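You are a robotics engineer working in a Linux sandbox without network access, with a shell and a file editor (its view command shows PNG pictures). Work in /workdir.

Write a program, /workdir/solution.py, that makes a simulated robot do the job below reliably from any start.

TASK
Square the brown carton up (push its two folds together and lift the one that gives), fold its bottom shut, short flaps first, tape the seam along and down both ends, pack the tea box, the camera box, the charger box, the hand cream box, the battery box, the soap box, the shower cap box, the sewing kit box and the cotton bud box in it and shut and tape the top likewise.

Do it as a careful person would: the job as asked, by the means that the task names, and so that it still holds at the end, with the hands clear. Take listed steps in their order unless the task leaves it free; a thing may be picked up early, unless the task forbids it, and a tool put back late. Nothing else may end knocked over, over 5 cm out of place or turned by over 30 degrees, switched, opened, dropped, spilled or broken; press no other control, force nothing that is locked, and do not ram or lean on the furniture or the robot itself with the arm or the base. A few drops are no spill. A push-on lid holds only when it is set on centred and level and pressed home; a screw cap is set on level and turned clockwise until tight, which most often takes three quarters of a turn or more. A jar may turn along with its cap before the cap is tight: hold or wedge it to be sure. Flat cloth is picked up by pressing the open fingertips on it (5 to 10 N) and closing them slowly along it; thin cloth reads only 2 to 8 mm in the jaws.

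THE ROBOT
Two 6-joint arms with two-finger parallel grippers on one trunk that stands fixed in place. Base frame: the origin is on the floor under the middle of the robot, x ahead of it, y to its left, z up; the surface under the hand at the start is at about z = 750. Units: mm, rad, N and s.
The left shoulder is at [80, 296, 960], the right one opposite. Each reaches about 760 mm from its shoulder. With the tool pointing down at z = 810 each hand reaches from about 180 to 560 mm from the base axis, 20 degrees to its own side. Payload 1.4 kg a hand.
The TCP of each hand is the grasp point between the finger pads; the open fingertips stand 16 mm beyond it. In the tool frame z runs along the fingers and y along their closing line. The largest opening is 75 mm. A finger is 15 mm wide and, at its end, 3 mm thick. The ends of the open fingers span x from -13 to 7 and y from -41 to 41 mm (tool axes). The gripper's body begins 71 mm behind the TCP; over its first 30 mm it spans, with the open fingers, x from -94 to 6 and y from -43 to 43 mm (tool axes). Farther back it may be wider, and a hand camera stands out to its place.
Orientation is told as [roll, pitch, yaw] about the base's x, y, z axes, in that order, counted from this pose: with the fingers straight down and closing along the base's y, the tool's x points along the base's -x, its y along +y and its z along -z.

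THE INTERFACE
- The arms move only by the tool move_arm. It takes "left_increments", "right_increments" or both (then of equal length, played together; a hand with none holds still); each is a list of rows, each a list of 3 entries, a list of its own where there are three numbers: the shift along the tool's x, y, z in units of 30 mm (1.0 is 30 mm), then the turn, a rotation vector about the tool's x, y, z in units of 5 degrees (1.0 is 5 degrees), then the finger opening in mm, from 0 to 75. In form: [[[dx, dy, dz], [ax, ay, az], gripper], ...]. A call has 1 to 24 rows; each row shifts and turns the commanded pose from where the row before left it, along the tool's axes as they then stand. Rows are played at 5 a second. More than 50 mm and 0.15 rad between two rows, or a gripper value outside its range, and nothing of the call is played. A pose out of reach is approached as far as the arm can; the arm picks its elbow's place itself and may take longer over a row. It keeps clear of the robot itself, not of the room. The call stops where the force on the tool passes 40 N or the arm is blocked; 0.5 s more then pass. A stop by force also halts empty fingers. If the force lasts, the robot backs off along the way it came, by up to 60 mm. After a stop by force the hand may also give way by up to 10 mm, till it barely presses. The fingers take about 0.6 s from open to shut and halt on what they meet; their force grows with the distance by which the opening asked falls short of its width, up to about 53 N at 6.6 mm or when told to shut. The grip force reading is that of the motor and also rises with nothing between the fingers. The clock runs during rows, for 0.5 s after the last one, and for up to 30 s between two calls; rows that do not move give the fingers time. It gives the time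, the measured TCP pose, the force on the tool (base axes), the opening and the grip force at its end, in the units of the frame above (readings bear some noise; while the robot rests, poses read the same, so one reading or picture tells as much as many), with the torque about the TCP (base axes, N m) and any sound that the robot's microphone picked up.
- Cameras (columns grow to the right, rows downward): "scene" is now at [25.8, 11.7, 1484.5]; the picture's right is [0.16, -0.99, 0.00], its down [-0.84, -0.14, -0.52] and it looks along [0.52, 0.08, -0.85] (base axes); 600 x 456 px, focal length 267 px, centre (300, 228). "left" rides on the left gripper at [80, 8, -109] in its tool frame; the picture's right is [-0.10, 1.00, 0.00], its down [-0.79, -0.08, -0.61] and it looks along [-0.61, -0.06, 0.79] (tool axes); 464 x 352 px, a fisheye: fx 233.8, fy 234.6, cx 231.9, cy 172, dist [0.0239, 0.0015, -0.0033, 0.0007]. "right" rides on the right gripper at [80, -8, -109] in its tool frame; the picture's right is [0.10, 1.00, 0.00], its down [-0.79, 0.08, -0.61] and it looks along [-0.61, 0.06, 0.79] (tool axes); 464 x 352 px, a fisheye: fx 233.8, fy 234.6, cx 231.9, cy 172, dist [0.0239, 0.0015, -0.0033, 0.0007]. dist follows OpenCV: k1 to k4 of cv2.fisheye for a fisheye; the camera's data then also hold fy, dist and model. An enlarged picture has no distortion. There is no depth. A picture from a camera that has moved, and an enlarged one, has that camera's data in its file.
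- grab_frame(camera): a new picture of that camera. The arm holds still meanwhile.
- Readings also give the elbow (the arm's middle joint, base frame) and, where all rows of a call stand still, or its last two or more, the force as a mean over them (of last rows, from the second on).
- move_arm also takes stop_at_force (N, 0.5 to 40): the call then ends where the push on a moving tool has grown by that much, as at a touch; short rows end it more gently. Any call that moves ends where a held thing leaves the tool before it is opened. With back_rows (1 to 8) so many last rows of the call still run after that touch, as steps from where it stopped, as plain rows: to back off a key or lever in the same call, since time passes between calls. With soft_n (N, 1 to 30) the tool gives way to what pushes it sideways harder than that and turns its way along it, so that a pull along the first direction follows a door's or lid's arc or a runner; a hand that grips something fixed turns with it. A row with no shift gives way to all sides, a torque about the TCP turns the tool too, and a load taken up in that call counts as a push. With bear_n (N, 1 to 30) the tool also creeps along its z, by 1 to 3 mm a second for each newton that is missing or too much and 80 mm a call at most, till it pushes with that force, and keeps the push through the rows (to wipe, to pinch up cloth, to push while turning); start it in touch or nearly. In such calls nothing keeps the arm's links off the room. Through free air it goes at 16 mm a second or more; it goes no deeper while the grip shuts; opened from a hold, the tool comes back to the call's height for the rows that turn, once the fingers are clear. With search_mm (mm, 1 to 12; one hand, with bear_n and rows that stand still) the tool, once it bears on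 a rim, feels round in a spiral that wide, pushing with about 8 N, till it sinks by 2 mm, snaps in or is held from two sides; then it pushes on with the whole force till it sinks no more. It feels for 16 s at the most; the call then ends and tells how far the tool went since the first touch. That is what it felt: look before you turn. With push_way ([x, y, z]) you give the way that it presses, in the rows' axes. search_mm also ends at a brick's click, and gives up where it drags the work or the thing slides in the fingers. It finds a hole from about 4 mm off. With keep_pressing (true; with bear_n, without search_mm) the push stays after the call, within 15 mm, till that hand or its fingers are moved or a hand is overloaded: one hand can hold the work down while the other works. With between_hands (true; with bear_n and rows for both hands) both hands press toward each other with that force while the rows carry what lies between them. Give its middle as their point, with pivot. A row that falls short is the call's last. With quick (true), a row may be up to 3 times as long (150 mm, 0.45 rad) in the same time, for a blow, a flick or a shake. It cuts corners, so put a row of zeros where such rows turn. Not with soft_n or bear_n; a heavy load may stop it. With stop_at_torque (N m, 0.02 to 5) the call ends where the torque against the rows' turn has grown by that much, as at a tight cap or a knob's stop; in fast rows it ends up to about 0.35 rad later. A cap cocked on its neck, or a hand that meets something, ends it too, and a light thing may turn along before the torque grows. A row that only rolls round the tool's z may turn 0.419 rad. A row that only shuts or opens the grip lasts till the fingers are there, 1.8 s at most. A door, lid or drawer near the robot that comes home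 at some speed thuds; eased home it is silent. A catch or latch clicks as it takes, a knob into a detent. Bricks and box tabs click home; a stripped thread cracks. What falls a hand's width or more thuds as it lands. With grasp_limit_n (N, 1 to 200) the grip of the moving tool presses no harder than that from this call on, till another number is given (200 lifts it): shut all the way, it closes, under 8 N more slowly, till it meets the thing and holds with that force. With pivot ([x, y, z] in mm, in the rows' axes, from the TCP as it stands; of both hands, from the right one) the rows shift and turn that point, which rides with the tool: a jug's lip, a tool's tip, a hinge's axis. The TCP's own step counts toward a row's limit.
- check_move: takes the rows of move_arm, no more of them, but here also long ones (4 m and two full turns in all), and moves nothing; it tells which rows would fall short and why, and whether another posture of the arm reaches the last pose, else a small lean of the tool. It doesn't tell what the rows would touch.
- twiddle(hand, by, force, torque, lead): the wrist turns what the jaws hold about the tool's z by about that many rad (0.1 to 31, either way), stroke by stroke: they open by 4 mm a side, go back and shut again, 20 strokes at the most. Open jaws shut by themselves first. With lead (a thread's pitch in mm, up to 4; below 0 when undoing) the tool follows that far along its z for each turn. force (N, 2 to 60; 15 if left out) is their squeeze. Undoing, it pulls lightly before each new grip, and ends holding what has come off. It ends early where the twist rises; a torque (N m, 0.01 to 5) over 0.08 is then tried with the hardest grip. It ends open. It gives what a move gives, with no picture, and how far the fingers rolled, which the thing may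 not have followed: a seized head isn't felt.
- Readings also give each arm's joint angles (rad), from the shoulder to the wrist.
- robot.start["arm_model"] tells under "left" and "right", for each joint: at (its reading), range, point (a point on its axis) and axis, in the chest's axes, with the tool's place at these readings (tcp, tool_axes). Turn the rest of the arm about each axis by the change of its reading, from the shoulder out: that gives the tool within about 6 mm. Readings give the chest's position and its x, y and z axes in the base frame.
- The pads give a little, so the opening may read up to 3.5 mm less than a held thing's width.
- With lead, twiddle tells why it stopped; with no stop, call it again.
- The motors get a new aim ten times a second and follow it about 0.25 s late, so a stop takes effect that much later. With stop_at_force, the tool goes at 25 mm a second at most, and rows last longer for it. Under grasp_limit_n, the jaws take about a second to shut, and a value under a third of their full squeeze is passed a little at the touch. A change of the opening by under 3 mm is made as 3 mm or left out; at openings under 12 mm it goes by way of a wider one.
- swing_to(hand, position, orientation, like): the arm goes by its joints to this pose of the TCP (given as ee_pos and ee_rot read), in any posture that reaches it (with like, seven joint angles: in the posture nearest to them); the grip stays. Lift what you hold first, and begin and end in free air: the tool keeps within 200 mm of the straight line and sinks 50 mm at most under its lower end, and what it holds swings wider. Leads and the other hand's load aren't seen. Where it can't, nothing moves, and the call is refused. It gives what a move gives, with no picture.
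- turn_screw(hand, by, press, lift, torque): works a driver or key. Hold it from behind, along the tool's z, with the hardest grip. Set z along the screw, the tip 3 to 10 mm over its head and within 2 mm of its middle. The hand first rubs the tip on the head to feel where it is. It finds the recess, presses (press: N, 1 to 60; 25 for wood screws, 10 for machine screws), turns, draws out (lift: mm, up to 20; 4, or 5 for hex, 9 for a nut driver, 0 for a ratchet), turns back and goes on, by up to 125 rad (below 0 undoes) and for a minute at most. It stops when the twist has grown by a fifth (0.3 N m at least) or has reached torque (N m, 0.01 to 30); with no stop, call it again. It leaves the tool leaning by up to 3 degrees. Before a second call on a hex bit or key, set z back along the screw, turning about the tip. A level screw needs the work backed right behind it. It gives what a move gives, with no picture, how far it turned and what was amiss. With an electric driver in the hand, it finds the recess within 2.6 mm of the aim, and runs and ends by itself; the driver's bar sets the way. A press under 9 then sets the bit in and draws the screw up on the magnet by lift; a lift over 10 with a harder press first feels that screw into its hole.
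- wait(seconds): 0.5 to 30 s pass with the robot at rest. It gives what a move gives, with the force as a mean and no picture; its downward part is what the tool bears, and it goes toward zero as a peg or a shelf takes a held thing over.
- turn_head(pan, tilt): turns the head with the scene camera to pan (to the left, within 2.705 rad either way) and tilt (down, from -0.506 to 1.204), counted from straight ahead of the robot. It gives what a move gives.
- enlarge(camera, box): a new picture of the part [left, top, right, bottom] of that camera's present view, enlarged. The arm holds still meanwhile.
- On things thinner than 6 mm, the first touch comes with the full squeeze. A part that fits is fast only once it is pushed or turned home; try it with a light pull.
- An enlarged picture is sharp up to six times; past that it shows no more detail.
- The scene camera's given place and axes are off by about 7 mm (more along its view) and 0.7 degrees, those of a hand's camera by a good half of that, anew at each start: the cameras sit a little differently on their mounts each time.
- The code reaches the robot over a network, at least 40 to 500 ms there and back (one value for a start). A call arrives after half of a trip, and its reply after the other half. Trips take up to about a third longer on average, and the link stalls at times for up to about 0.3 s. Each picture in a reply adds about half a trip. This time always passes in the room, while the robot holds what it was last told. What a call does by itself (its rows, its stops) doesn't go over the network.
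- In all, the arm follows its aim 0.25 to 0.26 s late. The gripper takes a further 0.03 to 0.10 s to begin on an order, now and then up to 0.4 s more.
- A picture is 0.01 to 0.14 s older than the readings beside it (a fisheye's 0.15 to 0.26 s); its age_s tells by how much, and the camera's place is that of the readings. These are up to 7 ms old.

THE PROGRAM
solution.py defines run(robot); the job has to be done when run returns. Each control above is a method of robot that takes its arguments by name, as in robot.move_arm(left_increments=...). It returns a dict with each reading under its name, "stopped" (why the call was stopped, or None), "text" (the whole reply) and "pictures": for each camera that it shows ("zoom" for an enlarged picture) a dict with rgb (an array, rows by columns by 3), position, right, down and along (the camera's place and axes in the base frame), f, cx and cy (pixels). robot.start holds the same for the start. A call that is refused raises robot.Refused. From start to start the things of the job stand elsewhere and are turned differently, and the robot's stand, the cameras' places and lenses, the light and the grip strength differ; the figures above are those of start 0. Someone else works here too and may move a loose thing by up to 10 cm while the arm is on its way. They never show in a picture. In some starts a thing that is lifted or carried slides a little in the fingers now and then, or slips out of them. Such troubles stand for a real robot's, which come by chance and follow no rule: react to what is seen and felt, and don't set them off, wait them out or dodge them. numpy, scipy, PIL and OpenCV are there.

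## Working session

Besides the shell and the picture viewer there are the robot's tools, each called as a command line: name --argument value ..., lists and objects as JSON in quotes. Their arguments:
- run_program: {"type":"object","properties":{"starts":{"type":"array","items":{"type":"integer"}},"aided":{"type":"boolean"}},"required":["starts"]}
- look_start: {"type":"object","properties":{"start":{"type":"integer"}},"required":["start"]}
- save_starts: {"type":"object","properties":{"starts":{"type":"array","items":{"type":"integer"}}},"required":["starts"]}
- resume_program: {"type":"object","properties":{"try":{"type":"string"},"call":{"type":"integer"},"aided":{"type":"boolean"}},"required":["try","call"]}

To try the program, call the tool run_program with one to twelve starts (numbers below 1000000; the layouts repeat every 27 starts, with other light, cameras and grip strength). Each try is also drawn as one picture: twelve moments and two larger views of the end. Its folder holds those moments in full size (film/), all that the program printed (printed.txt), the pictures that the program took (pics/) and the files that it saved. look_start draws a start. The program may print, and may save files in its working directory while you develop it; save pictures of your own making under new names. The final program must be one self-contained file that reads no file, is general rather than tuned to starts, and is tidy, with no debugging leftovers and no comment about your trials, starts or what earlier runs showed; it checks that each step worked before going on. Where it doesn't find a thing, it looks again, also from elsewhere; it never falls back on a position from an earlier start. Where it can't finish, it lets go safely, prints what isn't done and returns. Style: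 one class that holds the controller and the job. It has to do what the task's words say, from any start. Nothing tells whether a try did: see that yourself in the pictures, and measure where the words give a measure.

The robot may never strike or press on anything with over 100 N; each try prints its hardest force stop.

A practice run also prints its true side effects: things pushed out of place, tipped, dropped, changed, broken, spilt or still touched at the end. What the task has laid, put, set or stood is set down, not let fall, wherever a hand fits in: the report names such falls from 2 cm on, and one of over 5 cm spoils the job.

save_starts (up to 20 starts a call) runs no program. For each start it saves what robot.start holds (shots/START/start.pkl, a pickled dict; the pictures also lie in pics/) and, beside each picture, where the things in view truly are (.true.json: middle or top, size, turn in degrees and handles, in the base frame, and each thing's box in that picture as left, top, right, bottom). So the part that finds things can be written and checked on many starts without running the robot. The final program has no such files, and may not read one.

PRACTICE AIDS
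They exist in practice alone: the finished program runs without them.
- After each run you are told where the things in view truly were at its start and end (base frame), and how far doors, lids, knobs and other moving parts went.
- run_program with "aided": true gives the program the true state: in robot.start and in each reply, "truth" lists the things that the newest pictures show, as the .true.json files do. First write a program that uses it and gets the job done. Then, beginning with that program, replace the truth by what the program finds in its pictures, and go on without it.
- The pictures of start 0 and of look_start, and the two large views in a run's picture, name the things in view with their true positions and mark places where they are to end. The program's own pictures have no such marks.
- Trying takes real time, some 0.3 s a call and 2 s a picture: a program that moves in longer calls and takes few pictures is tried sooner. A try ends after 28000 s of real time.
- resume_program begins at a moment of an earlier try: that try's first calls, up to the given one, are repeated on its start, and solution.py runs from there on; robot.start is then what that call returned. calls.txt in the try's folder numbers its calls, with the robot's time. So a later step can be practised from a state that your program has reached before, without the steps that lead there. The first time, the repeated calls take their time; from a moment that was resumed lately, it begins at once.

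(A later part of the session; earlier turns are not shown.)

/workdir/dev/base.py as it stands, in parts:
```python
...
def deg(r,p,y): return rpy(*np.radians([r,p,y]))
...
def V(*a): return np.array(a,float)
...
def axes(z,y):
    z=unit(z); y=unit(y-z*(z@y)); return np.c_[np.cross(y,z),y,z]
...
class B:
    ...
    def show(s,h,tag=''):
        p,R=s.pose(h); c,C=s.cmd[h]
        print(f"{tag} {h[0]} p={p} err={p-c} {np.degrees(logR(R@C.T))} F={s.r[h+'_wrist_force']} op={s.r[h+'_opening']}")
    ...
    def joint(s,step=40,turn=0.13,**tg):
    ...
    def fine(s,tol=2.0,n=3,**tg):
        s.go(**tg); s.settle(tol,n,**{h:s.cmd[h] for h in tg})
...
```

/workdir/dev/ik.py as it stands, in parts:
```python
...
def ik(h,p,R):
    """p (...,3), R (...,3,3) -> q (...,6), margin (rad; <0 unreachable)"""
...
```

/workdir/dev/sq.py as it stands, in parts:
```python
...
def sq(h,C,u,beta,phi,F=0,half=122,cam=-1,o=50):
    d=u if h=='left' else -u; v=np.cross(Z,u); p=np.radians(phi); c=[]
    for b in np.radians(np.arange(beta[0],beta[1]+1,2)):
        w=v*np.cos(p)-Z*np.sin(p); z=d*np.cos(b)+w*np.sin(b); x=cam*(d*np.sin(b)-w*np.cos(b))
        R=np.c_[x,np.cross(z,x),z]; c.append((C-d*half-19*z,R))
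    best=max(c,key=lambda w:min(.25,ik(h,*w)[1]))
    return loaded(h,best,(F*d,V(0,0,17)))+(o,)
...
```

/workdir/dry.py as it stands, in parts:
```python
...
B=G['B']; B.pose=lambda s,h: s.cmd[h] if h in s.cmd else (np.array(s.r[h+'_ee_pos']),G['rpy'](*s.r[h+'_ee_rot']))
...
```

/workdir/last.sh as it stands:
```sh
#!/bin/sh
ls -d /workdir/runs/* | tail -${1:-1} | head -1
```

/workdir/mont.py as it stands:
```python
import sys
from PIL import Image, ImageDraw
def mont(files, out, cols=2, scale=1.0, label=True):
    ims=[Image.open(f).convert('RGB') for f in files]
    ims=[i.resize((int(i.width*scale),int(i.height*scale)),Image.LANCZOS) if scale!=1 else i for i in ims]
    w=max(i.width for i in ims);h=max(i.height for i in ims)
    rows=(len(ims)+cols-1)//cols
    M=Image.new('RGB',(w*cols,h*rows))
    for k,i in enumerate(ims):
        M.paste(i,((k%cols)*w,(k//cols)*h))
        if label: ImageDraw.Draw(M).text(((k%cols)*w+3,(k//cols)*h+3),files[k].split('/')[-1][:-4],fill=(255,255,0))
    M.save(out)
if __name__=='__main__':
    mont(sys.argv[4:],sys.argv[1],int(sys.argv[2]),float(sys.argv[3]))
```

```bash
cd /workdir; cat dev/base.py; echo ------; cat dev/sq.py; echo -----; cat dev/gun.py; echo ------; cat dev/e1.py; echo -----; cat dev/ik.py; echo ----; cat dev/mk.sh show.sh dry.py
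```

```text
import numpy as np, pickle, json, time, os, glob
from scipy.spatial.transform import Rotation as Rot
from ik import ik, L1, L2, A2, LO, HI
from vis import proj, ray, hit
np.set_printoptions(precision=1,suppress=True,linewidth=170)
R0=np.diag([-1.,1,-1])
def rpy(r,p,y): return Rot.from_euler('xyz',[r,p,y]).as_matrix()@R0
def deg(r,p,y): return rpy(*np.radians([r,p,y]))
def torpy(R): return Rot.from_matrix(R@R0).as_euler('xyz',suppress_warnings=True) if 0 else Rot.from_matrix(R@R0).as_euler('xyz')
def rv(v): return Rot.from_rotvec(v).as_matrix()
def logR(R): return Rot.from_matrix(R).as_rotvec()
def V(*a): return np.array(a,float)
def unit(v): return np.asarray(v,float)/np.linalg.norm(v)
def axes(z,y):
    z=unit(z); y=unit(y-z*(z@y)); return np.c_[np.cross(y,z),y,z]
Z=V(0,0,1)
def fk(h,q):
    sg=1 if h=='left' else -1
    az=-sg*q[0]; e=q[2]-A2; phi=q[1]+q[2]+q[3]-np.pi/2
    r=20+L1*np.sin(q[1])+L2*np.sin(q[1]+e)+74*np.cos(phi); z=L1*np.cos(q[1])+L2*np.cos(q[1]+e)-74*np.sin(phi)
    R=Rot.from_euler('ZYZX',[az,phi,0,0][:3]).as_matrix() if 0 else rv(V(0,0,az))@rv(V(0,phi,0))@rv(V(0,0,sg*(q[4]-np.pi/2)))@np.array([[0,0,1.],[0,1,0],[-1,0,0]])@rv(V(0,0,-sg*q[5]))
    return V(60.2+r*np.cos(az),300*sg+r*np.sin(az),960.1+z)+166.3*R[:,2]+44*R[:,0],R
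def tip(p,R): return (np.array(p,float)-17*R[:,2],R)
class B:
    def __init__(s,robot,resume=None):
        s.robot=robot; s.r=robot.start; s.cmd={}; s.grip={}; s.T={}; s.n=0; s.mem={}
        s.note(s.r); s.n=0
        for h in ('left','right'):
            s.cmd[h]=s.pose(h); s.grip[h]=min(75,s.r[h+'_opening'])
        if 'scene' in s.r['pictures']: s.mem['cam']={k:v for k,v in s.r['pictures']['scene'].items() if k!='rgb'}
        if resume:
            s.cmd,s.grip,s.mem,s.n,s.T=pickle.load(open(glob.glob(f'/workdir/runs/{resume[0]:03d}_*/ck_{resume[1]}.pkl')[0],'rb'))
    def ck(s,tag=''):
        pickle.dump((s.cmd,s.grip,s.mem,s.n,s.T),open(f'ck_{s.n}.pkl','wb')); print('--ck',s.n,tag,'t',s.r['t'])
    def note(s,r):
        s.n+=1
        if 'left_ee_pos' in r: s.r=r
        for t in r.get('truth') or []: s.T[t['name']]=t
        return r
    def pose(s,h): return np.array(s.r[h+'_ee_pos']),rpy(*s.r[h+'_ee_rot'])
    def q(s,h): return np.array(s.r[h+'_joint angles'])[[0,1,3,4,5,6]]
    def show(s,h,tag=''):
        p,R=s.pose(h); c,C=s.cmd[h]
        print(f"{tag} {h[0]} p={p} err={p-c} {np.degrees(logR(R@C.T))} F={s.r[h+'_wrist_force']} op={s.r[h+'_opening']}")
    def rows(s,h,seq):
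        p0,Q0=s.cmd[h]; out=[]
        for p,R,g in seq:
            out.append([list(map(float,Q0.T@(p-p0)/30)),list(map(float,logR(Q0.T@R)/np.radians(5))),float(g)]); p0,Q0=p,R
        return out
    def play(s,seqs,opts={}):
        n=max(map(len,seqs.values()))
        seqs={h:v+[v[-1]]*(n-len(v)) for h,v in seqs.items()}
        for h,v in seqs.items():
            q,m=ik(h,np.array([w[0] for w in v]),np.array([w[1] for w in v]))
            if m.min()<0: k=m.argmin(); raise RuntimeError(f'unreachable {h} row {k}/{n} {v[k][0]} q={np.degrees(q[k])} m={m[k]:.2f}')
        rows={h:s.rows(h,v) for h,v in seqs.items()}
        for i in range(0,n,24):
            r=s.note(s.robot.move_arm(**{h+'_increments':rows[h][i:i+24] for h in seqs},**opts))
            if r['stopped']: break
        for h,v in seqs.items():
            s.cmd[h]=v[-1][:2]; s.grip[h]=v[-1][2]
            if r['stopped']: print('STOP',r['stopped']); s.cmd[h]=s.pose(h)
        return r
    def fill(s,h,v):
        v=v if isinstance(v,list) else [v]
        p,R=s.cmd[h]; g=s.grip[h]; W=[(p,R,g)]
        for w in v:
            w=tuple(w)+(None,)*(3-len(w))
            p=p if w[0] is None else np.array(w[0],float); R=R if w[1] is None else w[1]; g=g if w[2] is None else w[2]
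            W.append((p,R,g))
        return W
    def go(s,step=30,turn=0.12,opts={},**tg):
        W={h:s.fill(h,v) for h,v in tg.items()}
        seqs={h:[] for h in W}
        for i in range(1,max(map(len,W.values()))):
            seg={h:(w[min(i-1,len(w)-1)],w[min(i,len(w)-1)]) for h,w in W.items()}
            n=max(max(1,int(np.ceil(np.linalg.norm(b[0]-a[0])/step-1e-6)),int(np.ceil(np.linalg.norm(logR(a[1].T@b[1]))/turn)),3 if abs(a[2]-b[2])>1 else 1) for a,b in seg.values())
            for h,(a,b) in seg.items():
                w=logR(a[1].T@b[1]); seqs[h]+=[(a[0]+(b[0]-a[0])*k/n,a[1]@rv(w*k/n),b[2]) for k in range(1,n+1)]
        return s.play(seqs,opts)
    def joint(s,step=40,turn=0.13,**tg):
        seqs={}
        for h,v in tg.items():
            W=s.fill(h,v); seqs[h]=[]
            for a,b in zip(W,W[1:]):
                qa,qb=ik(h,*a[:2])[0],ik(h,*b[:2])[0]
                if ik(h,*b[:2])[1]<0: raise RuntimeError(f'unreachable {h} {b[0]} {np.degrees(qb)}')
                P=[fk(h,qa+(qb-qa)*k/20) for k in range(21)]
                n=max(1,int(np.ceil(20*max(max(np.linalg.norm(u[0]-w[0])/step,np.linalg.norm(logR(u[1].T@w[1]))/turn) for u,w in zip(P,P[1:])))))
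                seqs[h]+=[fk(h,qa+(qb-qa)*k/n)+(b[2],) for k in range(1,n+1)]
        return s.play(seqs)
    def settle(s,tol=2.0,n=3,**want):
        for _ in range(n):
            new={}
            for h,(p,R) in want.items():
                q,Q=s.pose(h); e=p-q; w=logR(R@Q.T)
                if np.linalg.norm(e)>tol or np.linalg.norm(w)>0.02: new[h]=(s.cmd[h][0]+0.8*e,rv(0.8*w)@s.cmd[h][1])
            if not new: break
            s.go(**new)
    def fine(s,tol=2.0,n=3,**tg):
        s.go(**tg); s.settle(tol,n,**{h:s.cmd[h] for h in tg})
    def by(s,h,d): return (s.cmd[h][0]+np.asarray(d,float),)
    def pic(s,c='scene'):
        p=s.note(s.robot.grab_frame(camera=c))['pictures'][c]
        if c=='scene': s.mem['cam']={k:v for k,v in p.items() if k!='rgb'}
        return p
    def zoom(s,box,c='scene'): return s.note(s.robot.enlarge(camera=c,box=[int(b) for b in box]))['pictures']['zoom']
    def zo(s,P,w):
        if 'cam' not in s.mem: s.pic()
        u=proj(s.mem['cam'],P); u=np.clip(u,[w,w*.76],[600-w,456-w*.76]); return s.zoom([u[0]-w,u[1]-w*.76,u[0]+w,u[1]+w*.76])
    def wait(s,t): return s.note(s.robot.wait(seconds=t))
    def truth(s,*keys):
        for n,t in s.T.items():
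            if any(k in n for k in keys): print('   ',n,{k:v for k,v in t.items() if k not in('name','moves','shut_open','box','size')})
    def ang(s):
        print('   ',{''.join(w[0] for w in n.replace('brown carton ','').replace('back','Back').split()):t['now'] for n,t in sorted(s.T.items()) if 'now' in t}, [s.T['brown carton'][k] for k in('centre','yaw','tilt')] if 'brown carton' in s.T else None); s.T={k:v for k,v in s.T.items() if 'carton ' not in k}
def lookpose(h,cam,target,up=Z):
    """tool pose that puts the hand camera at cam, looking at target (camera upside down as usual)"""
    sg=1 if h=='left' else -1
    al=unit(V(-.61,-.06*sg,.79)); rt=V(-.1*sg,1,0); rt=unit(rt-al*(al@rt)); Ct=np.c_[rt,np.cross(al,rt),al]
    d=unit(np.asarray(target,float)-cam); r=unit(np.cross(up,d)); R=np.c_[r,np.cross(d,r),d]@Ct.T
    return np.asarray(cam,float)-R@V(80,8*sg,-109),R
KP=V(80,80,80,10,10,10)*1000
def jac(h,q,pt):
    """d(world point fixed in the tool)/dq, and d(rotation)/dq"""
    p,R=fk(h,q); J=np.zeros((3,6)); W=np.zeros((3,6))
    for i in range(6):
        d=np.zeros(6); d[i]=1e-4; p1,R1=fk(h,q+d); J[:,i]=(p1+R1@pt-p-R@pt)/1e-4; W[:,i]=logR(R1@R.T)/1e-4
    return J,W
def loaded(h,pose,*loads):
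    """command that holds the pose while the tool exerts each (force, tool point)"""
    q,m=ik(h,*pose[:2])
    if m<0: raise RuntimeError(f'unreachable {h} {pose[0]} {np.degrees(q)}')
    return fk(h,q+sum(jac(h,q,np.asarray(pt,float))[0].T@np.asarray(F,float) for F,pt in loads)/KP)
def frame(s):
    t=s.T['brown carton']; y=np.radians(t['yaw']); u=V(np.cos(y),np.sin(y),0); v=np.cross(Z,u)
    O=V(*t['centre'][:2],750)
    return O,u,v,lambda a,b,c: O+a*u+b*v+c*Z
------
def edge(P,u,v,h,lean,o,x,z,F,W=-10,k=.35):
    e=np.radians(lean); d=u if h=='left' else -u
    y=d*np.cos(e)+Z*np.sin(e); R=axes(d*np.sin(e)-Z*np.cos(e)+k*v,y*(-1 if h=='left' else 1))
    lead=P(x,W,z+(6+o)*np.sin(e)); pt=R.T@(y*(3+o/2))+V(0,0,17)
    return loaded(h,(lead-R@pt,R),(F,pt))+(o,)
def sq(h,C,u,beta,phi,F=0,half=122,cam=-1,o=50):
    d=u if h=='left' else -u; v=np.cross(Z,u); p=np.radians(phi); c=[]
    for b in np.radians(np.arange(beta[0],beta[1]+1,2)):
        w=v*np.cos(p)-Z*np.sin(p); z=d*np.cos(b)+w*np.sin(b); x=cam*(d*np.sin(b)-w*np.cos(b))
        R=np.c_[x,np.cross(z,x),z]; c.append((C-d*half-19*z,R))
    best=max(c,key=lambda w:min(.25,ik(h,*w)[1]))
    return loaded(h,best,(F*d,V(0,0,17)))+(o,)
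def both(*a,**k): return {h:sq(h,*a,**k) for h in('left','right')}
def seq(L): return {h:[w[h] for w in L] for h in L[0]}
def turn(s,C0,u,C1,p0,p1,b=(33,41),F=7,lift=70):
    s.joint(**both(C0+V(0,0,100),u,(45,65),(p0+45)/2,half=180))
    s.go(**both(C0,u,(41,50),p0,half=155))
    s.go(step=10,**both(C0,u,b,p0,F))
    s.show('left'); s.show('right'); s.pic(); s.ang()
    L=[]
    for k in np.linspace(0,1,9)[1:]:
        L.append(both(C0+(C1-C0)*k+Z*lift*np.sin(np.pi*k)**.6,u,b,p0+(p1-p0)*np.clip(k*1.25-.125,0,1),F))
    for w in L:
        s.go(step=10,**w); s.show('left'); s.show('right'); s.zo(C0,100); s.ang()
    s.go(step=10,**both(C1,u,b,p1,half=150)); s.pic(); s.ang()
-----
TG=axes(V(0,0,-1),V(0,-1,0))
ROLLER=V(208,-33,0)
def gpose(roller,trav,lean):
    trav=np.radians(trav)
    d=V(np.cos(trav),np.sin(trav),0); l=np.radians(lean)
    a=-V(0,0,1)*np.cos(l)-d*np.sin(l); b=-d*np.cos(l)+V(0,0,1)*np.sin(l)
    G=np.c_[a,b,np.cross(a,b)]
    return roller-G@ROLLER,G@TG
GW=(V(0,0,5.0),V(75,-15,0))
def gcmd(roller,trav,lean,F=(0,0,0)): return loaded('right',gpose(np.asarray(roller,float),trav,lean),GW,(F,TG.T@ROLLER))
def groller(s): p,R=s.pose('right'); return p+R@TG.T@ROLLER
------
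def run(robot):
    s=B(robot,(25,33)); H=('left','right'); rng=np.random.default_rng(1); D=[]
    for post in range(3):
        base={h:ik(h,V(*[(330,230,1000),(480,230,980),(420,150,1080)][post])*V(1,1 if h=='left' else -1,1),deg(0,[0,-40,-75][post],0))[0] for h in H}
        s.joint(**{h:fk(h,base[h]) for h in H}); prev=base
        for k in range(9):
            q={h:base[h]+rng.uniform(-1,1,6)*V(.07,.07,.07,.12,.12,.15) for h in H}
            s.joint(**{h:fk(h,q[h]) for h in H})
            for h in H: D.append((h,post,q[h],prev[h],s.q(h)))
            prev=q
        s.wait(2)
        for h in H: print('creep',np.degrees(s.q(h)-D[-2+H.index(h)][4])*10)
    pickle.dump(D,open('fr.pkl','wb'))
-----
import numpy as np
LO=np.array([-2.58,-1.536,0.035,-1.536,0.035,-2.059]); HI=np.array([3.02,2.059,3.054,1.536,3.107,2.059])
L1,L2,A2=264.0,np.hypot(245,60),np.arctan2(60,245)
def ik(h,p,R):
    """p (...,3), R (...,3,3) -> q (...,6), margin (rad; <0 unreachable)"""
    sg=1 if h=='left' else -1
    p=np.asarray(p,float); x,z=R[...,0],R[...,2]
    W=p-166.3*z-44*x-np.array([60.2,300.*sg,960.1])
    az=np.arctan2(W[...,1],W[...,0]); c,s=np.cos(az),np.sin(az)
    def loc(v): return v[...,0]*c+v[...,1]*s,-v[...,0]*s+v[...,1]*c,v[...,2]
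    zr,zt,zz=loc(z); xr,xt,xz=loc(x)
    psi=np.arcsin(np.clip(zt,-1,1)); phi=np.arctan2(-zz,zr)
    dn=-(xr*np.sin(phi)+xz*np.cos(phi))
    lf=-(xr*np.cos(phi)-xz*np.sin(phi))*np.sin(psi)+xt*np.cos(psi)
    roll=np.arctan2(lf,dn)
    r=np.hypot(W[...,0],W[...,1])-20-74*np.cos(phi); hz=W[...,2]+74*np.sin(phi)
    d=np.hypot(r,hz); ce=(d*d-L1*L1-L2*L2)/(2*L1*L2)
    e=np.arccos(np.clip(ce,-1,1))
    q2=np.arctan2(r,hz)-np.arctan2(L2*np.sin(e),L1+L2*np.cos(e))
    qe=e+A2; qw=phi-q2-qe+np.pi/2
    qw=(qw+np.pi)%(2*np.pi)-np.pi
    q=np.stack([-sg*az,q2,qe,qw,np.pi/2+sg*psi,-sg*roll],-1)
    m=np.minimum((q-LO).min(-1),(HI-q).min(-1))
    return q,np.minimum(m,(L1+L2-d)/100)
if __name__=='__main__':
    from kin import *
    A=arms(); rng=np.random.default_rng(0); np.set_printoptions(precision=3,suppress=True)
    for h in A:
        for i in range(3):
            q=np.array([0,.5,1.5,0.5,1.57,0])+rng.uniform(-1,1,6)*.8
            p,R=A[h].fk(q); print(h,q,ik(h,p,R))
----
#!/bin/sh
# loader for development runs: the program is the given files, run in order
cat > /workdir/solution.py <<EOT
import sys, traceback
sys.path.insert(0, '/workdir/dev')
_log = open('log.txt', 'w', buffering=1)
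_G = {'__name__': 'exp'}
for _f in "$*".split():
    _src = open('/workdir/' + _f).read()
    open('src_' + _f.split('/')[-1], 'w').write(_src)
    exec(compile(_src, _f, 'exec'), _G)
def run(robot):
    out = sys.stdout
    sys.stdout = _log
    try:
        _G['run'](robot)
    except Exception:
        traceback.print_exc(file=_log); print(traceback.format_exc()[-600:], file=out)
    sys.stdout = out
EOT
#!/bin/sh
# show.sh [skip] [cols] [scale]
cd /workdir; d=$(./last.sh); cut -c1-240 $d/log.txt; python3 mont.py tmp/a.png ${2:-4} ${3:-0.6} $(ls $d/pics/*.png | tail -n +$((${1:-0}+1)))
"""kinematic dry run of the loader's files (no physics): finds unreachable poses"""
import sys,os,re,pickle,numpy as np
sys.path.insert(0,'/workdir/dev'); os.makedirs('/workdir/tmp/dry',exist_ok=True); os.chdir('/workdir/tmp/dry')
G={'__name__':'exp'}
for f in re.search(r'in "(.*)"\.split',open('/workdir/solution.py').read()).group(1).split(): exec(compile(open('/workdir/'+f).read(),f,'exec'),G)
class R:
    start=pickle.load(open(f'/workdir/shots/{sys.argv[1] if len(sys.argv)>1 else 1}/start.pkl','rb'))
    def __getattr__(s,n): return lambda **k: dict(s.start,stopped=None,text='',truth=[],pictures=dict(s.start['pictures'],zoom=s.start['pictures']['scene']))
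B=G['B']; B.pose=lambda s,h: s.cmd[h] if h in s.cmd else (np.array(s.r[h+'_ee_pos']),G['rpy'](*s.r[h+'_ee_rot']))
B.show=B.ang=B.ck=B.truth=lambda *a,**k:None
G['run'](R()); print('dry ok')
```

```bash
cd /workdir; cat runs/025_start1/src_e1.py; ls runs/025_start1/pics pics tmp | head -120; cat runs/025_start1/log.txt | cut -c1-200 | tail -30
```

```text
def run(robot):
    s=B(robot,(19,8))
    s.go(right=(s.cmd['right'][0]+V(0,-20,50),),left=(s.cmd['left'][0]+V(0,10,50),))
    s.pic(); O,u,v,P=frame(s)
    L=lambda x,z,F,l=40: edge(P,u,v,'left',l,0,x,z,F); Rr=lambda x,z,F,l=37: edge(P,u,v,'right',l,10,x,z,F)
    s.go(left=L(-135,25,0*Z),right=Rr(305,25,0*Z))
    s.go(step=8,left=L(-128,0,-7*Z),right=Rr(300,0,-3*Z))
    s.go(step=10,left=L(-120,0,-7*Z+13*u),right=Rr(290,0,-2*Z-14*u)); s.show('left'); s.show('right')
    def arc(th,F,r=170,f=0):
        t=np.radians(th); w=u*np.cos(t)+Z*np.sin(t)
        return Rr(120+r*np.cos(t),r*np.sin(t)-6,-F*w+f*np.cross(w,v)*1,37-th*.1)
    print(np.cross(u,v))
    for th,F in ((14,17),(30,14),(55,8),(80,6),(98,6)):
        t=np.radians(th)
        s.go(step=10,right=arc(th,F),left=L(-120,0,-7*Z+max(F*np.cos(t),0)*u,40+th*.1))
        s.show('right')
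        if th>14: s.zo(P(60,0,70),110); s.ang()
    s.ck()
    s.go(left=[L(-200,60,0*Z,50),L(-280,150,0*Z,40)])
    for th in (115,135):
        s.go(step=10,right=arc(th,7)); s.show('right'); s.zo(P(0,0,70),110); s.ang()
    s.ck()
    s.go(step=10,right=[arc(th,3) for th in (120,105,90)]); s.zo(P(0,0,70),110); s.ang()
    s.go(step=10,right=(s.cmd['right'][0]+V(0,-90,40),)); s.zo(P(0,0,70),110); s.ang()
    s.wait(8); s.zo(P(0,0,70),110); s.ang(); s.ck()
pics:

runs/025_start1/pics:
014_scene.json
014_scene.png
021_zoom.json
021_zoom.png
024_zoom.json
024_zoom.png
026_zoom.json
026_zoom.png
028_zoom.json
028_zoom.png
032_zoom.json
032_zoom.png
034_zoom.json
034_zoom.png
037_zoom.json
037_zoom.png
039_zoom.json
039_zoom.png
042_zoom.json
042_zoom.png

tmp:
a.png
b.png
dry
t.py
STOP stopped in row 6 (left hand): the force on the tool passed its limit at 40 N (the readings are from after the stop); the commanded pose is now the measured one
STOP stopped in row 6 (left hand): the force on the tool passed its limit at 40 N (the readings are from after the stop); the commanded pose is now the measured one
 l p=[443.1  86.3 761.3] err=[0. 0. 0.] [0. 0. 0.] F=[-0.3, 1.0, 0.8] op=0.0
 r p=[ 449.3 -362.7  770.8] err=[0. 0. 0.] [0. 0. 0.] F=[-1.8, 1.0, -0.8] op=9.5
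[0. 0. 1.]
 r p=[ 447.  -351.9  791.7] err=[ 25.1 -60.8 -20.1] [-11.9  -7.7  -2. ] F=[2.2, -17.7, -1.2] op=8.7
 r p=[ 448.5 -345.3  825.6] err=[ 22.8 -49.6 -13.5] [-10.4  -6.4  -1.4] F=[-0.1, -13.1, 1.6] op=8.7
    {'Bbf': 0.0, 'Bw': 160.0, 'fbf': 0.0, 'lbf': 0.0, 'ltf': 0.0, 'lw': 20.1, 'rbf': -0.0, 'rw': 20.1} [[470.0, -54.0, 752.0], -91.0, 0]
 r p=[ 452.5 -311.6  882.6] err=[ 14.7 -31.4  -1.7] [-5.5 -4.  -1.7] F=[2.3, -9.5, 2.8] op=9.2
    {'Bw': 137.7, 'lbf': 0.0, 'lw': 42.4, 'rbf': -0.0, 'rw': 42.4} [[471.0, -54.0, 752.0], -91.0, 0]
 r p=[ 453.5 -240.6  927.9] err=[ 11.8 -12.6  18.6] [-0.8 -3.9 -1.3] F=[-1.9, -6.0, 7.6] op=9.5
    {'Bw': 109.7, 'lbf': 0.0, 'lw': 70.3, 'rbf': -0.0, 'rw': 70.3} [[472.0, -51.0, 752.0], -91.0, 0]
 r p=[ 454.  -175.3  937.7] err=[12.9  8.9 31.4] [ 3.9 -5.   0.4] F=[-1.4, -1.6, 7.7] op=9.8
    {'Bw': 86.2, 'lbf': 0.0, 'lw': 93.8, 'rbf': -0.0, 'rw': 93.8} [[472.0, -52.0, 753.0], -91.0, 0]
--ck 22  t 32.9
 r p=[ 454.3 -121.5  925.4] err=[16.4 27.  39.7] [ 8.  -6.   1.6] F=[-1.0, 0.1, 8.6] op=10.1
    {'Bbf': 0.0, 'Bw': 67.1, 'lw': 112.9, 'rbf': -0.0, 'rtf': -0.0, 'rw': 112.9} [[472.0, -52.0, 752.0], -91.0, 0]
 r p=[455.  -94.3 890.8] err=[16.6 16.2 38.9] [ 6.4 -5.3  0.9] F=[-5.8, -4.2, 10.6] op=9.8
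    {'Bbf': 0.1, 'Bw': 45.0, 'rbf': -0.0, 'rtf': -0.0, 'rw': 135.0} [[471.0, -84.0, 752.0], -90.0, 0]
--ck 27  t 38.8
    {'Bbf': 0.1, 'Bw': 72.9, 'rbf': -0.0, 'rtf': -0.0, 'rw': 107.1} [[471.0, -95.0, 752.0], -90.0, 0]
    {'Bbf': 0.1, 'Bw': 103.1, 'rbf': -0.0, 'rtf': -0.0, 'rw': 76.9} [[471.0, -95.0, 752.0], -90.0, 0]
    {'Bbf': 0.1, 'Bw': 103.3, 'rbf': -0.0, 'rtf': -0.0, 'rw': 76.7} [[471.0, -95.0, 752.0], -90.0, 0]
--ck 33  t 53.8
```

View /workdir/start0/pics/000_scene.png

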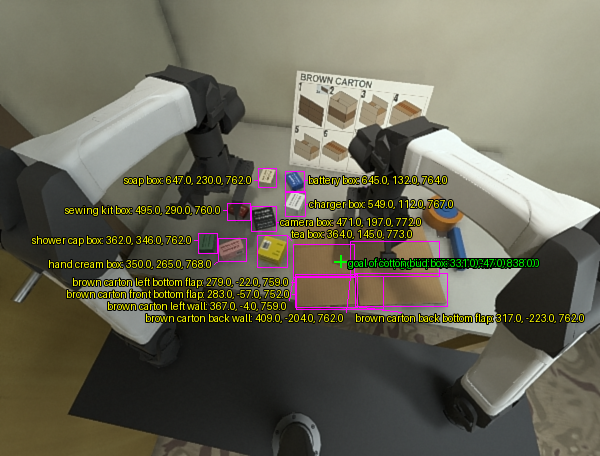

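```bash
cd /workdir
cat > tmp/t.py <<'E'
import sys; sys.path.insert(0,'/workdir/dev')
exec(open('/workdir/dev/base.py').read())
# start reach map: TCP (x,y), z=850, pitch p
for h in ('right','left'):
  for z,p in ((850,10),(850,20),(836,30),(1000,90),(1000,100),(1000,110)):
    print(h,z,p)
    for y in ((-300,-215,-130,-50) if h=='right' else (-100,-30,40,110)):
        print('  y',y,' '.join('%5.2f'%ik(h,V(x,y,z),deg(0,p-90,0))[1] for x in range(220,541,40)))
E
python3 tmp/t.py
```

```text
right 850 10
  y -300 -1.57 -1.76 -2.32 -1.01 -0.45 -0.20 -0.04  0.09  0.21
  y -215 -0.11 -1.14 -0.95 -0.51 -0.27 -0.11  0.03  0.14  0.25
  y -130  0.14  0.04  0.06  0.02  0.05  0.11  0.19  0.27  0.36
  y -50  0.14  0.21  0.33  0.37  0.33  0.34  0.38  0.44  0.51
right 850 20
  y -300 -1.12 -0.78 -0.28 -0.14  0.02  0.18  0.34  0.50  0.59
  y -215 -0.10 -0.20 -0.15 -0.03  0.10  0.25  0.40  0.55  0.63
  y -130  0.23  0.13  0.14  0.21  0.31  0.43  0.56  0.67  0.73
  y -50  0.32  0.38  0.47  0.51  0.58  0.68  0.79  0.83  0.88
right 836 30
  y -300 -0.66 -0.20 -0.15 -0.02  0.13  0.29  0.45  0.62  0.80
  y -215 -0.08 -0.10 -0.03  0.08  0.21  0.35  0.51  0.67  0.85
  y -130  0.24  0.20  0.23  0.31  0.41  0.53  0.67  0.82  0.99
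  y -50  0.51  0.54  0.55  0.60  0.68  0.78  0.90  0.97  1.02
right 1000 90
  y -300  0.11  0.14  0.14  0.12  0.07 -0.01 -0.20 -0.34 -0.60
  y -215  0.12  0.14  0.14  0.11  0.06 -0.04 -0.29 -0.33 -0.66
  y -130  0.14  0.14  0.11  0.07 -0.01 -0.16 -0.35 -0.51 -0.84
  y -50  0.12  0.09  0.05 -0.03 -0.18 -0.35 -0.48 -0.78 -1.10
right 1000 100
  y -300  0.01  0.01 -0.01 -0.06 -0.14 -0.30 -0.49 -0.56 -0.91
  y -215  0.02  0.01 -0.01 -0.07 -0.16 -0.36 -0.48 -0.62 -0.97
  y -130  0.04  0.01 -0.04 -0.12 -0.25 -0.49 -0.46 -0.80 -1.14
  y -50  0.02 -0.04 -0.12 -0.25 -0.48 -0.45 -0.74 -1.06 -1.39
right 1000 110
  y -300 -0.09 -0.11 -0.16 -0.23 -0.36 -0.64 -0.61 -0.82 -1.19
  y -215 -0.08 -0.11 -0.16 -0.25 -0.40 -0.63 -0.60 -0.88 -1.24
  y -130 -0.07 -0.12 -0.20 -0.31 -0.62 -0.60 -0.71 -1.05 -1.41
  y -50 -0.09 -0.18 -0.30 -0.60 -0.57 -0.65 -0.98 -1.31 -1.65
left 850 10
  y -100  0.14  0.17  0.23  0.31  0.39  0.47  0.54  0.60  0.66
  y -30  0.14  0.18  0.27  0.36  0.46  0.54  0.60  0.64  0.70
  y 40  0.14  0.21  0.32  0.41  0.36  0.37  0.41  0.46  0.53
  y 110  0.14  0.13  0.14  0.11  0.12  0.17  0.23  0.31  0.39
left 850 20
  y -100  0.32  0.34  0.39  0.44  0.50  0.57  0.63  0.68  0.74
  y -30  0.32  0.35  0.42  0.49  0.56  0.64  0.70  0.77  0.82
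  y 40  0.32  0.38  0.46  0.55  0.62  0.71  0.81  0.85  0.90
  y 110  0.31  0.22  0.22  0.28  0.37  0.48  0.61  0.70  0.76
left 836 30
  y -100  0.50  0.52  0.56  0.60  0.65  0.70  0.74  0.77  0.53
  y -30  0.50  0.53  0.58  0.64  0.70  0.76  0.81  0.86  0.91
  y 40  0.51  0.56  0.59  0.64  0.72  0.82  0.90  0.96  1.00
  y 110  0.32  0.29  0.31  0.38  0.47  0.59  0.72  0.87  1.04
left 1000 90
  y -100 -0.25 -0.35 -0.33 -0.52 -0.75 -1.00 -1.26 -1.53 -1.82
  y -30  0.03 -0.03 -0.14 -0.36 -0.33 -0.58 -0.86 -1.15 -1.45
  y 40  0.11  0.08  0.03 -0.05 -0.23 -0.34 -0.52 -0.83 -1.14
  y 110  0.14  0.13  0.10  0.05 -0.03 -0.22 -0.34 -0.57 -0.90
left 1000 100
  y -100 -0.42 -0.41 -0.48 -0.71 -0.95 -1.22 -1.49 -1.78 -2.08
  y -30 -0.09 -0.19 -0.46 -0.44 -0.54 -0.82 -1.11 -1.41 -1.73
  y 40  0.01 -0.05 -0.14 -0.29 -0.47 -0.47 -0.78 -1.10 -1.43
  y 110  0.04  0.00 -0.05 -0.14 -0.30 -0.48 -0.52 -0.85 -1.19
left 1000 110
  y -100 -0.48 -0.48 -0.63 -0.88 -1.14 -1.42 -1.71 -2.01 -2.32
  y -30 -0.21 -0.39 -0.54 -0.53 -0.73 -1.03 -1.34 -1.65 -1.98
  y 40 -0.10 -0.19 -0.32 -0.59 -0.57 -0.70 -1.02 -1.35 -1.69
  y 110 -0.07 -0.13 -0.21 -0.35 -0.61 -0.59 -0.76 -1.11 -1.46
```

```bash
cd /workdir; cat >> dev/sq.py <<'E'
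def cframe(c,yaw,phi):
    """squared carton: frame (origin = middle of the far edge on the table), axes u, v(tube, toward far end), w(front->back wall)"""
    y=np.radians(yaw); p=np.radians(phi); v0=V(np.cos(y),np.sin(y),0); u=np.cross(v0,Z)
    return V(c[0],c[1],750),u,v0*np.cos(p)-Z*np.sin(p),v0*np.sin(p)+Z*np.cos(p)
def pinch(E,yaw,phi,p0,sh=77,h=92,depth=30,dz=0,out=0):
    O,u,v,w=cframe(E,yaw,phi); a=np.radians(sh); t=u*np.cos(a)+w*np.sin(a); n=np.cross(v,t)
    p=O+u*122+t*h+w*4-v*(270-depth+out)+Z*dz; b=np.radians(p0)
    z=v*np.cos(b)-t*np.sin(b); return p,axes(z,-n)
E
cat > tmp/t.py <<'E'
import sys; sys.path.insert(0,'/workdir/dev')
exec(open('/workdir/dev/base.py').read()); exec(open('/workdir/dev/sq.py').read())
print(pinch((606,-95),0,0,20))
for yaw in (0,15,30,45):
  y=np.radians(yaw); v=V(np.cos(y),np.sin(y))
  print('start yaw',yaw,[ '%.2f'%ik('right',*pinch(V(471,-95)+135*v,yaw,0,p0))[1] for p0 in (5,10,15,20,25,30)])
for yaw in (0,15,30,45,60):
  y=np.radians(yaw); v=V(np.cos(y),np.sin(y))
  for cy in (-80,-160,-240):
    out=[]
    for cx in (340,380,420,460):
      ok=[p for p in range(60,130,2) if ik('right',*pinch(V(cx,cy)-86*v,yaw,90,p-90))[1]>0.02]
      out.append(max(ok) if ok else 0)
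    print('end yaw',yaw,'cy',cy,out)
E
python3 tmp/t.py
```

```text
(array([ 366. , -237.7,  843.6]), array([[-0.3,  0. ,  0.9],
       [ 0.2,  1. ,  0.1],
       [-0.9,  0.2, -0.3]]))
start yaw 0 ['-0.92', '-0.60', '-0.23', '-0.02', '0.03', '0.10']
start yaw 15 ['-0.55', '-0.27', '0.02', '0.17', '0.23', '0.30']
start yaw 30 ['-0.15', '0.11', '0.37', '0.47', '0.53', '0.61']
start yaw 45 ['0.20', '0.47', '0.50', '0.53', '0.58', '0.63']
end yaw 0 cy -80 [96, 92, 88, 82]
end yaw 0 cy -160 [96, 92, 88, 84]
end yaw 0 cy -240 [96, 92, 88, 82]
end yaw 15 cy -80 [92, 88, 84, 78]
end yaw 15 cy -160 [94, 88, 84, 78]
end yaw 15 cy -240 [92, 88, 84, 78]
end yaw 30 cy -80 [88, 84, 78, 72]
end yaw 30 cy -160 [90, 86, 80, 72]
end yaw 30 cy -240 [90, 84, 78, 72]
end yaw 45 cy -80 [84, 78, 72, 64]
end yaw 45 cy -160 [86, 80, 74, 66]
end yaw 45 cy -240 [86, 80, 74, 64]
end yaw 60 cy -80 [80, 74, 64, 0]
end yaw 60 cy -160 [82, 76, 68, 0]
end yaw 60 cy -240 [84, 76, 68, 0]
```

```bash
cd /workdir; cat > dev/e1.py <<'E'
def run(robot):
    s=B(robot,(25,33)); s.pic(); s.ang()
    E=V(606,-95); h='right'
    s.joint(right=(V(300,-260,1000),deg(0,-20,0),40))
    s.go(right=[pinch(E,0,0,55,out=50,dz=80)+(40,),pinch(E,0,0,45,out=45)+(40,)])
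    s.fine(right=pinch(E,0,0,35,depth=25)); s.show(h); s.pic('right')
    s.go(right=(None,None,0),opts=dict(grasp_limit_n=5)); s.show(h); s.ck()
    def at(phi,x,pitch,dz=0):
        p,R=pinch(E,0,phi,pitch-phi,depth=25,dz=dz); p[0]=x; return p,R
    for phi,x,pitch in ((20,360,50),(40,345,70),(55,335,82),(68,325,90)):
        s.go(step=10,right=at(phi,x,pitch)); s.show(h); s.zo(V(420,-100,880),150); s.ang()
    s.ck()
    for phi,x,pitch in ((80,372,88),(90,415,84)):
        s.go(step=10,right=at(phi,x,pitch,-3)); s.show(h); s.zo(V(420,-100,880),150); s.ang()
    s.go(right=(None,None,40)); s.go(right=[s.by(h,(-15,0,45)),(V(300,-330,1060),deg(0,-20,0))]); s.pic(); s.ang(); s.ck()
E
python3 dry.py
```

```text
Traceback (most recent call last):
  File "/workdir/dry.py", line 11, in <module>
    G['run'](R()); print('dry ok')
    ~~~~~~~~^^^^^
  File "dev/e1.py", line 15, in run
    s.go(right=(None,None,40)); s.go(right=[s.by(h,(-15,0,45)),(V(300,-330,1060),deg(0,-20,0))]); s.pic(); s.ang(); s.ck()
                                ~~~~^^^^^^^^^^^^^^^^^^^^^^^^^^^^^^^^^^^^^^^^^^^^^^^^^^^^^^^^^^^^
  File "dev/base.py", line 80, in go
    return s.play(seqs,opts)
           ~~~~~~^^^^^^^^^^^
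  File "dev/base.py", line 55, in play
    if m.min()<0: k=m.argmin(); raise RuntimeError(f'unreachable {h} row {k}/{n} {v[k][0]} q={np.degrees(q[k])} m={m[k]:.2f}')
                                ^^^^^^^^^^^^^^^^^^^^^^^^^^^^^^^^^^^^^^^^^^^^^^^^^^^^^^^^^^^^^^^^^^^^^^^^^^^^^^^^^^^^^^^^^^^^^^
RuntimeError: unreachable right row 1/7 [ 400.  -237.7 1037. ] q=[ 8.8 22.8 63.1 88.5 92.2 21.7] m=-0.01
```

```bash
cd /workdir; sed -i 's/s.go(right=\[s.by(h,(-15,0,45)),(V(300,-330,1060),deg(0,-20,0))\])/s.go(right=[(s.cmd[h][0]+V(-15,0,50),deg(0,-16,0)),(V(300,-380,1070),deg(0,-25,0))])/' dev/e1.py; python3 dry.py
```

```text
dry ok
```

resume_program --try "runs/025_start1" --call 33 --aided true

```text
start 1: the program ran to its end; ended at 77 s after 22 calls; force stops 0; side effects: none; picture: runs/030_start1/film.png
truly, at the start (base frame, mm): brown carton middle [470.0, -60.0, 752.0], turned -90.0 degrees; tea box middle [409.0, 318.0, 773.0], turned -147.0 degrees; brown carton inside top [425.0, -60.0, 838.0], turned -90.0 degrees; camera box middle [517.0, 304.0, 772.0], turned 94.0 degrees; charger box middle [616.0, 211.0, 767.0], turned -134.0 degrees; hand cream box middle [540.0, 130.0, 768.0], turned -87.0 degrees; battery box middle [711.0, -104.0, 764.0], turned -3.0 degrees; soap box middle [449.0, 214.0, 762.0], turned 11.0 degrees; shower cap box middle [713.0, 95.0, 762.0], turned -14.0 degrees; sewing kit box middle [340.0, 221.0, 760.0], turned 140.0 degrees; cotton bud box middle [660.0, -239.0, 761.0], turned 65.0 degrees; blue tape gun middle [488.0, -461.0, 779.0], turned 2.0 degrees; brown carton back bottom flap middle [376.0, -230.0, 762.0], turned to 0.0 degrees (shut 90.0, open 0.0); brown carton left bottom flap middle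 [380.0, -25.0, 759.0], turned to 0.0 degrees (shut 90.0, open 0.0); brown carton left wall middle [470.0, -25.0, 759.0], turned to 2.0 degrees (shut 90.0, open 0.0); brown carton front bottom flap middle [376.0, -60.0, 752.0], turned to 0.0 degrees (shut 90.0, open 0.0)
truly, at the end (base frame, mm): brown carton middle [437.0, -105.0, 886.0], turned -117.0 degrees; tea box middle [409.0, 318.0, 773.0], turned -147.0 degrees; brown carton inside top [514.0, -145.0, 931.0], turned -117.0 degrees; camera box middle [517.0, 304.0, 772.0], turned 94.0 degrees; charger box middle [616.0, 211.0, 767.0], turned -134.0 degrees; hand cream box middle [540.0, 130.0, 768.0], turned -87.0 degrees; battery box middle [711.0, -104.0, 764.0], turned -3.0 degrees; soap box middle [449.0, 214.0, 762.0], turned 11.0 degrees; shower cap box middle [713.0, 95.0, 762.0], turned -14.0 degrees; sewing kit box middle [340.0, 221.0, 760.0], turned 140.0 degrees; cotton bud box middle [660.0, -239.0, 761.0], turned 65.0 degrees; brown carton right bottom flap middle [453.0, -262.0, 976.0], turned to 0.9 degrees (shut 90.0, open 0.0); brown carton right wall middle [452.0, -263.0, 886.0], turned to 82.6 degrees (shut 90.0, open 0.0); brown carton left wall middle [564.0, -46.0, 886.0], turned to 82.6 degrees (shut 90.0, open 0.0); brown carton left bottom flap middle [564.0, -46.0, 976.0], turned to 0.0 degrees (shut 90.0, open 0.0); brown carton front bottom flap middle [436.0, -105.0, 980.0], turned to -1.4 degrees (shut 90.0, open 0.0)
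truly, parts that move: brown carton back bottom flap turns from 90 (shut) to 0 (open) degrees: 0 at the start, 0 to 1.6 on the way, 1.1 at the end; brown carton left bottom flap turns from 90 (shut) to 0 (open) degrees: 0 at the start, 0 to 0 on the way, 0 at the end; brown carton left wall turns from 90 (shut) to 0 (open) degrees: 2 at the start, 2 to 82.6 on the way, 82.6 at the end; brown carton front bottom flap turns from 90 (shut) to 0 (open) degrees: 0 at the start, -1.4 to 0.2 on the way, -1.4 at the end; brown carton right wall turns from 90 (shut) to 0 (open) degrees: 76.7 at the start, 75.6 to 82.6 on the way, 82.6 at the end; brown carton right bottom flap turns from 90 (shut) to 0 (open) degrees: -0 at the start, -0 to 4.8 on the way, 0.9 at the end; brown carton back wall turns from 90 (shut) to 0 (open) degrees: 103.3 at the start, 97.4 to 104.4 on the way, 97.4 at the end; brown carton right top flap turns from 90 (shut) to 0 (open) degrees: -0 at the start, -0 to -0 on the way, -0 at the end
```

```bash
cd /workdir; ./show.sh 0 3 0.7
```

```text
    {'Bbf': 0.1, 'Btf': 0.0, 'Bw': 103.3, 'rbf': -0.0, 'rtf': -0.0, 'rw': 76.7} [[471.0, -95.0, 752.0], -90.0, 0]
 r p=[ 361.3 -237.3  845.1] err=[-0.5  3.   5.4] [0.3 0.4 0.3] F=[-1.0, 0.2, 2.6] op=39.5
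 r p=[ 360.7 -238.   844.6] err=[-1.1  2.3  4.9] [0.3 0.4 0.2] F=[0.5, 0.2, 1.5] op=3.6
--ck 40  t 62.7
 r p=[ 354.9 -235.5  918.3] err=[-5.1  2.2 -3.5] [0.1 1.3 0.6] F=[-2.3, 0.9, -4.0] op=3.4
    {'Bbf': 1.2, 'Bw': 103.9, 'fbf': 0.2, 'lbf': 0.0, 'lw': 76.1, 'rbf': 1.3, 'rtf': -0.0, 'rw': 76.1} [[471.0, -97.0, 789.0], -90.0, 16]
 r p=[ 343.8 -236.8  980.5] err=[-1.2  0.9  1.3] [-0.1 -0.2  0.4] F=[-3.6, 0.2, -2.5] op=3.4
    {'Bbf': 1.2, 'Bw': 101.0, 'fbf': 0.2, 'rbf': 1.0, 'rw': 79.0} [[428.0, -107.0, 825.0], -95.0, 33]
 r p=[ 339.4 -236.  1006.8] err=[4.4 1.7 2.4] [ 0.1 -1.7  0.4] F=[-2.5, 1.8, -4.0] op=3.4
    {'Bbf': 1.3, 'Bw': 99.1, 'fbf': 0.2, 'rbf': 0.8, 'rw': 80.9} [[399.0, -108.0, 841.0], -96.0, 43]
 r p=[ 335.5 -236.3 1017. ] err=[10.5  1.4  4.8] [ 0.5 -3.5  0.4] F=[-4.7, -0.2, -3.5] op=3.4
    {'Bbf': 1.3, 'Bw': 98.6, 'fbf': 0.2, 'rbf': 0.7, 'rw': 81.4} [[381.0, -107.0, 848.0], -96.0, 48]
--ck 48  t 69.5
 r p=[ 354.7 -235.2 1021.8] err=[-17.3   2.5  17.3] [1.8 1.6 0.5] F=[-6.3, -1.0, 3.1] op=3.4
    {'Bbf': 1.5, 'Bw': 97.7, 'fbf': 0.2, 'rbf': 1.0, 'rw': 82.3} [[386.0, -108.0, 852.0], -96.0, 52]
 r p=[ 395.7 -234.5 1016.5] err=[-19.3   3.2  24.5] [1.9 1.3 0.9] F=[-2.0, -0.7, 8.9] op=3.4
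    {'Bbf': 1.6, 'Bw': 97.5, 'fbf': 0.2, 'rbf': 4.8, 'rw': 82.5} [[400.0, -110.0, 863.0], -96.0, 60]
    {'Bbf': 1.1, 'Bw': 97.4, 'fbf': -1.4, 'lbf': 0.0, 'lw': 82.6, 'rbf': 0.9, 'rw': 82.6} [[437.0, -105.0, 886.0], -117.0, 90]
--ck 55  t 77.3
```

View /workdir/tmp/a.png

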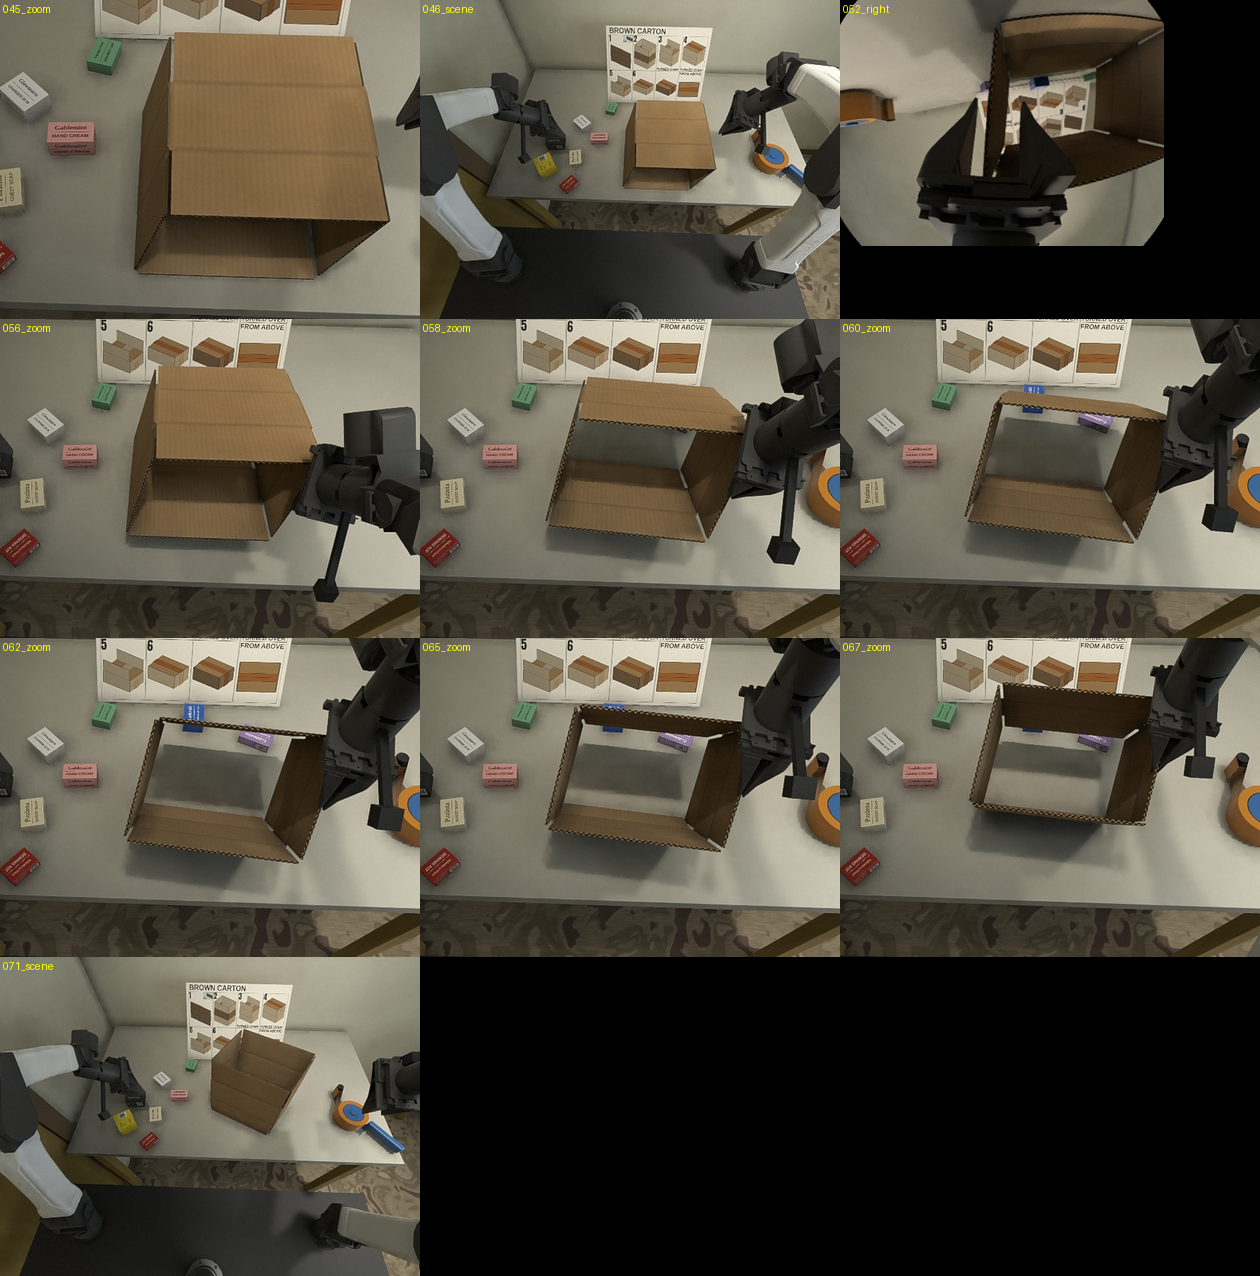

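```bash
cd /workdir
cat > dev/e1.py <<'E'
def run(robot):
    s=B(robot,(30,40)); E=V(606,-95); h='right'
    s.go(right=(None,None,12)); s.go(right=pinch(E,0,0,28,depth=25)); s.go(right=(None,None,0),opts=dict(grasp_limit_n=2)); s.show(h); print(s.r['right_gripper_force'])
    def at(phi,x,pitch,dz=0,yaw=0,y=-238):
        p,R=pinch(E,yaw,phi,pitch-phi,sh=81,depth=25,dz=dz); p[:2]=x,y; return p,R
    for phi,x,pitch,yaw in ((20,345,50,5),(40,320,72,15),(55,300,88,20),(66,285,94,20)):
        s.go(step=10,right=at(phi,x,pitch,0,yaw)); s.show(h); s.zo(V(420,-100,880),150); s.ang(); print(s.r['right_gripper_force'])
    s.ck()
    for phi,x,pitch in ((75,330,90),(82,370,88),(90,410,84)):
        s.go(step=10,right=at(phi,x,pitch,-3,20,-238+(x-285)*.36)); s.show(h); s.zo(V(420,-100,880),150); s.ang()
    s.ck()
    s.go(right=(None,None,30)); s.go(right=[(s.cmd[h][0]+V(0,0,75),deg(0,-22,20)),(V(300,-380,1090),deg(0,-25,0))]); s.pic(); s.ang(); s.ck()
E
python3 dry.py
```

```text
0.1
0.1
0.1
0.1
0.1
dry ok
```

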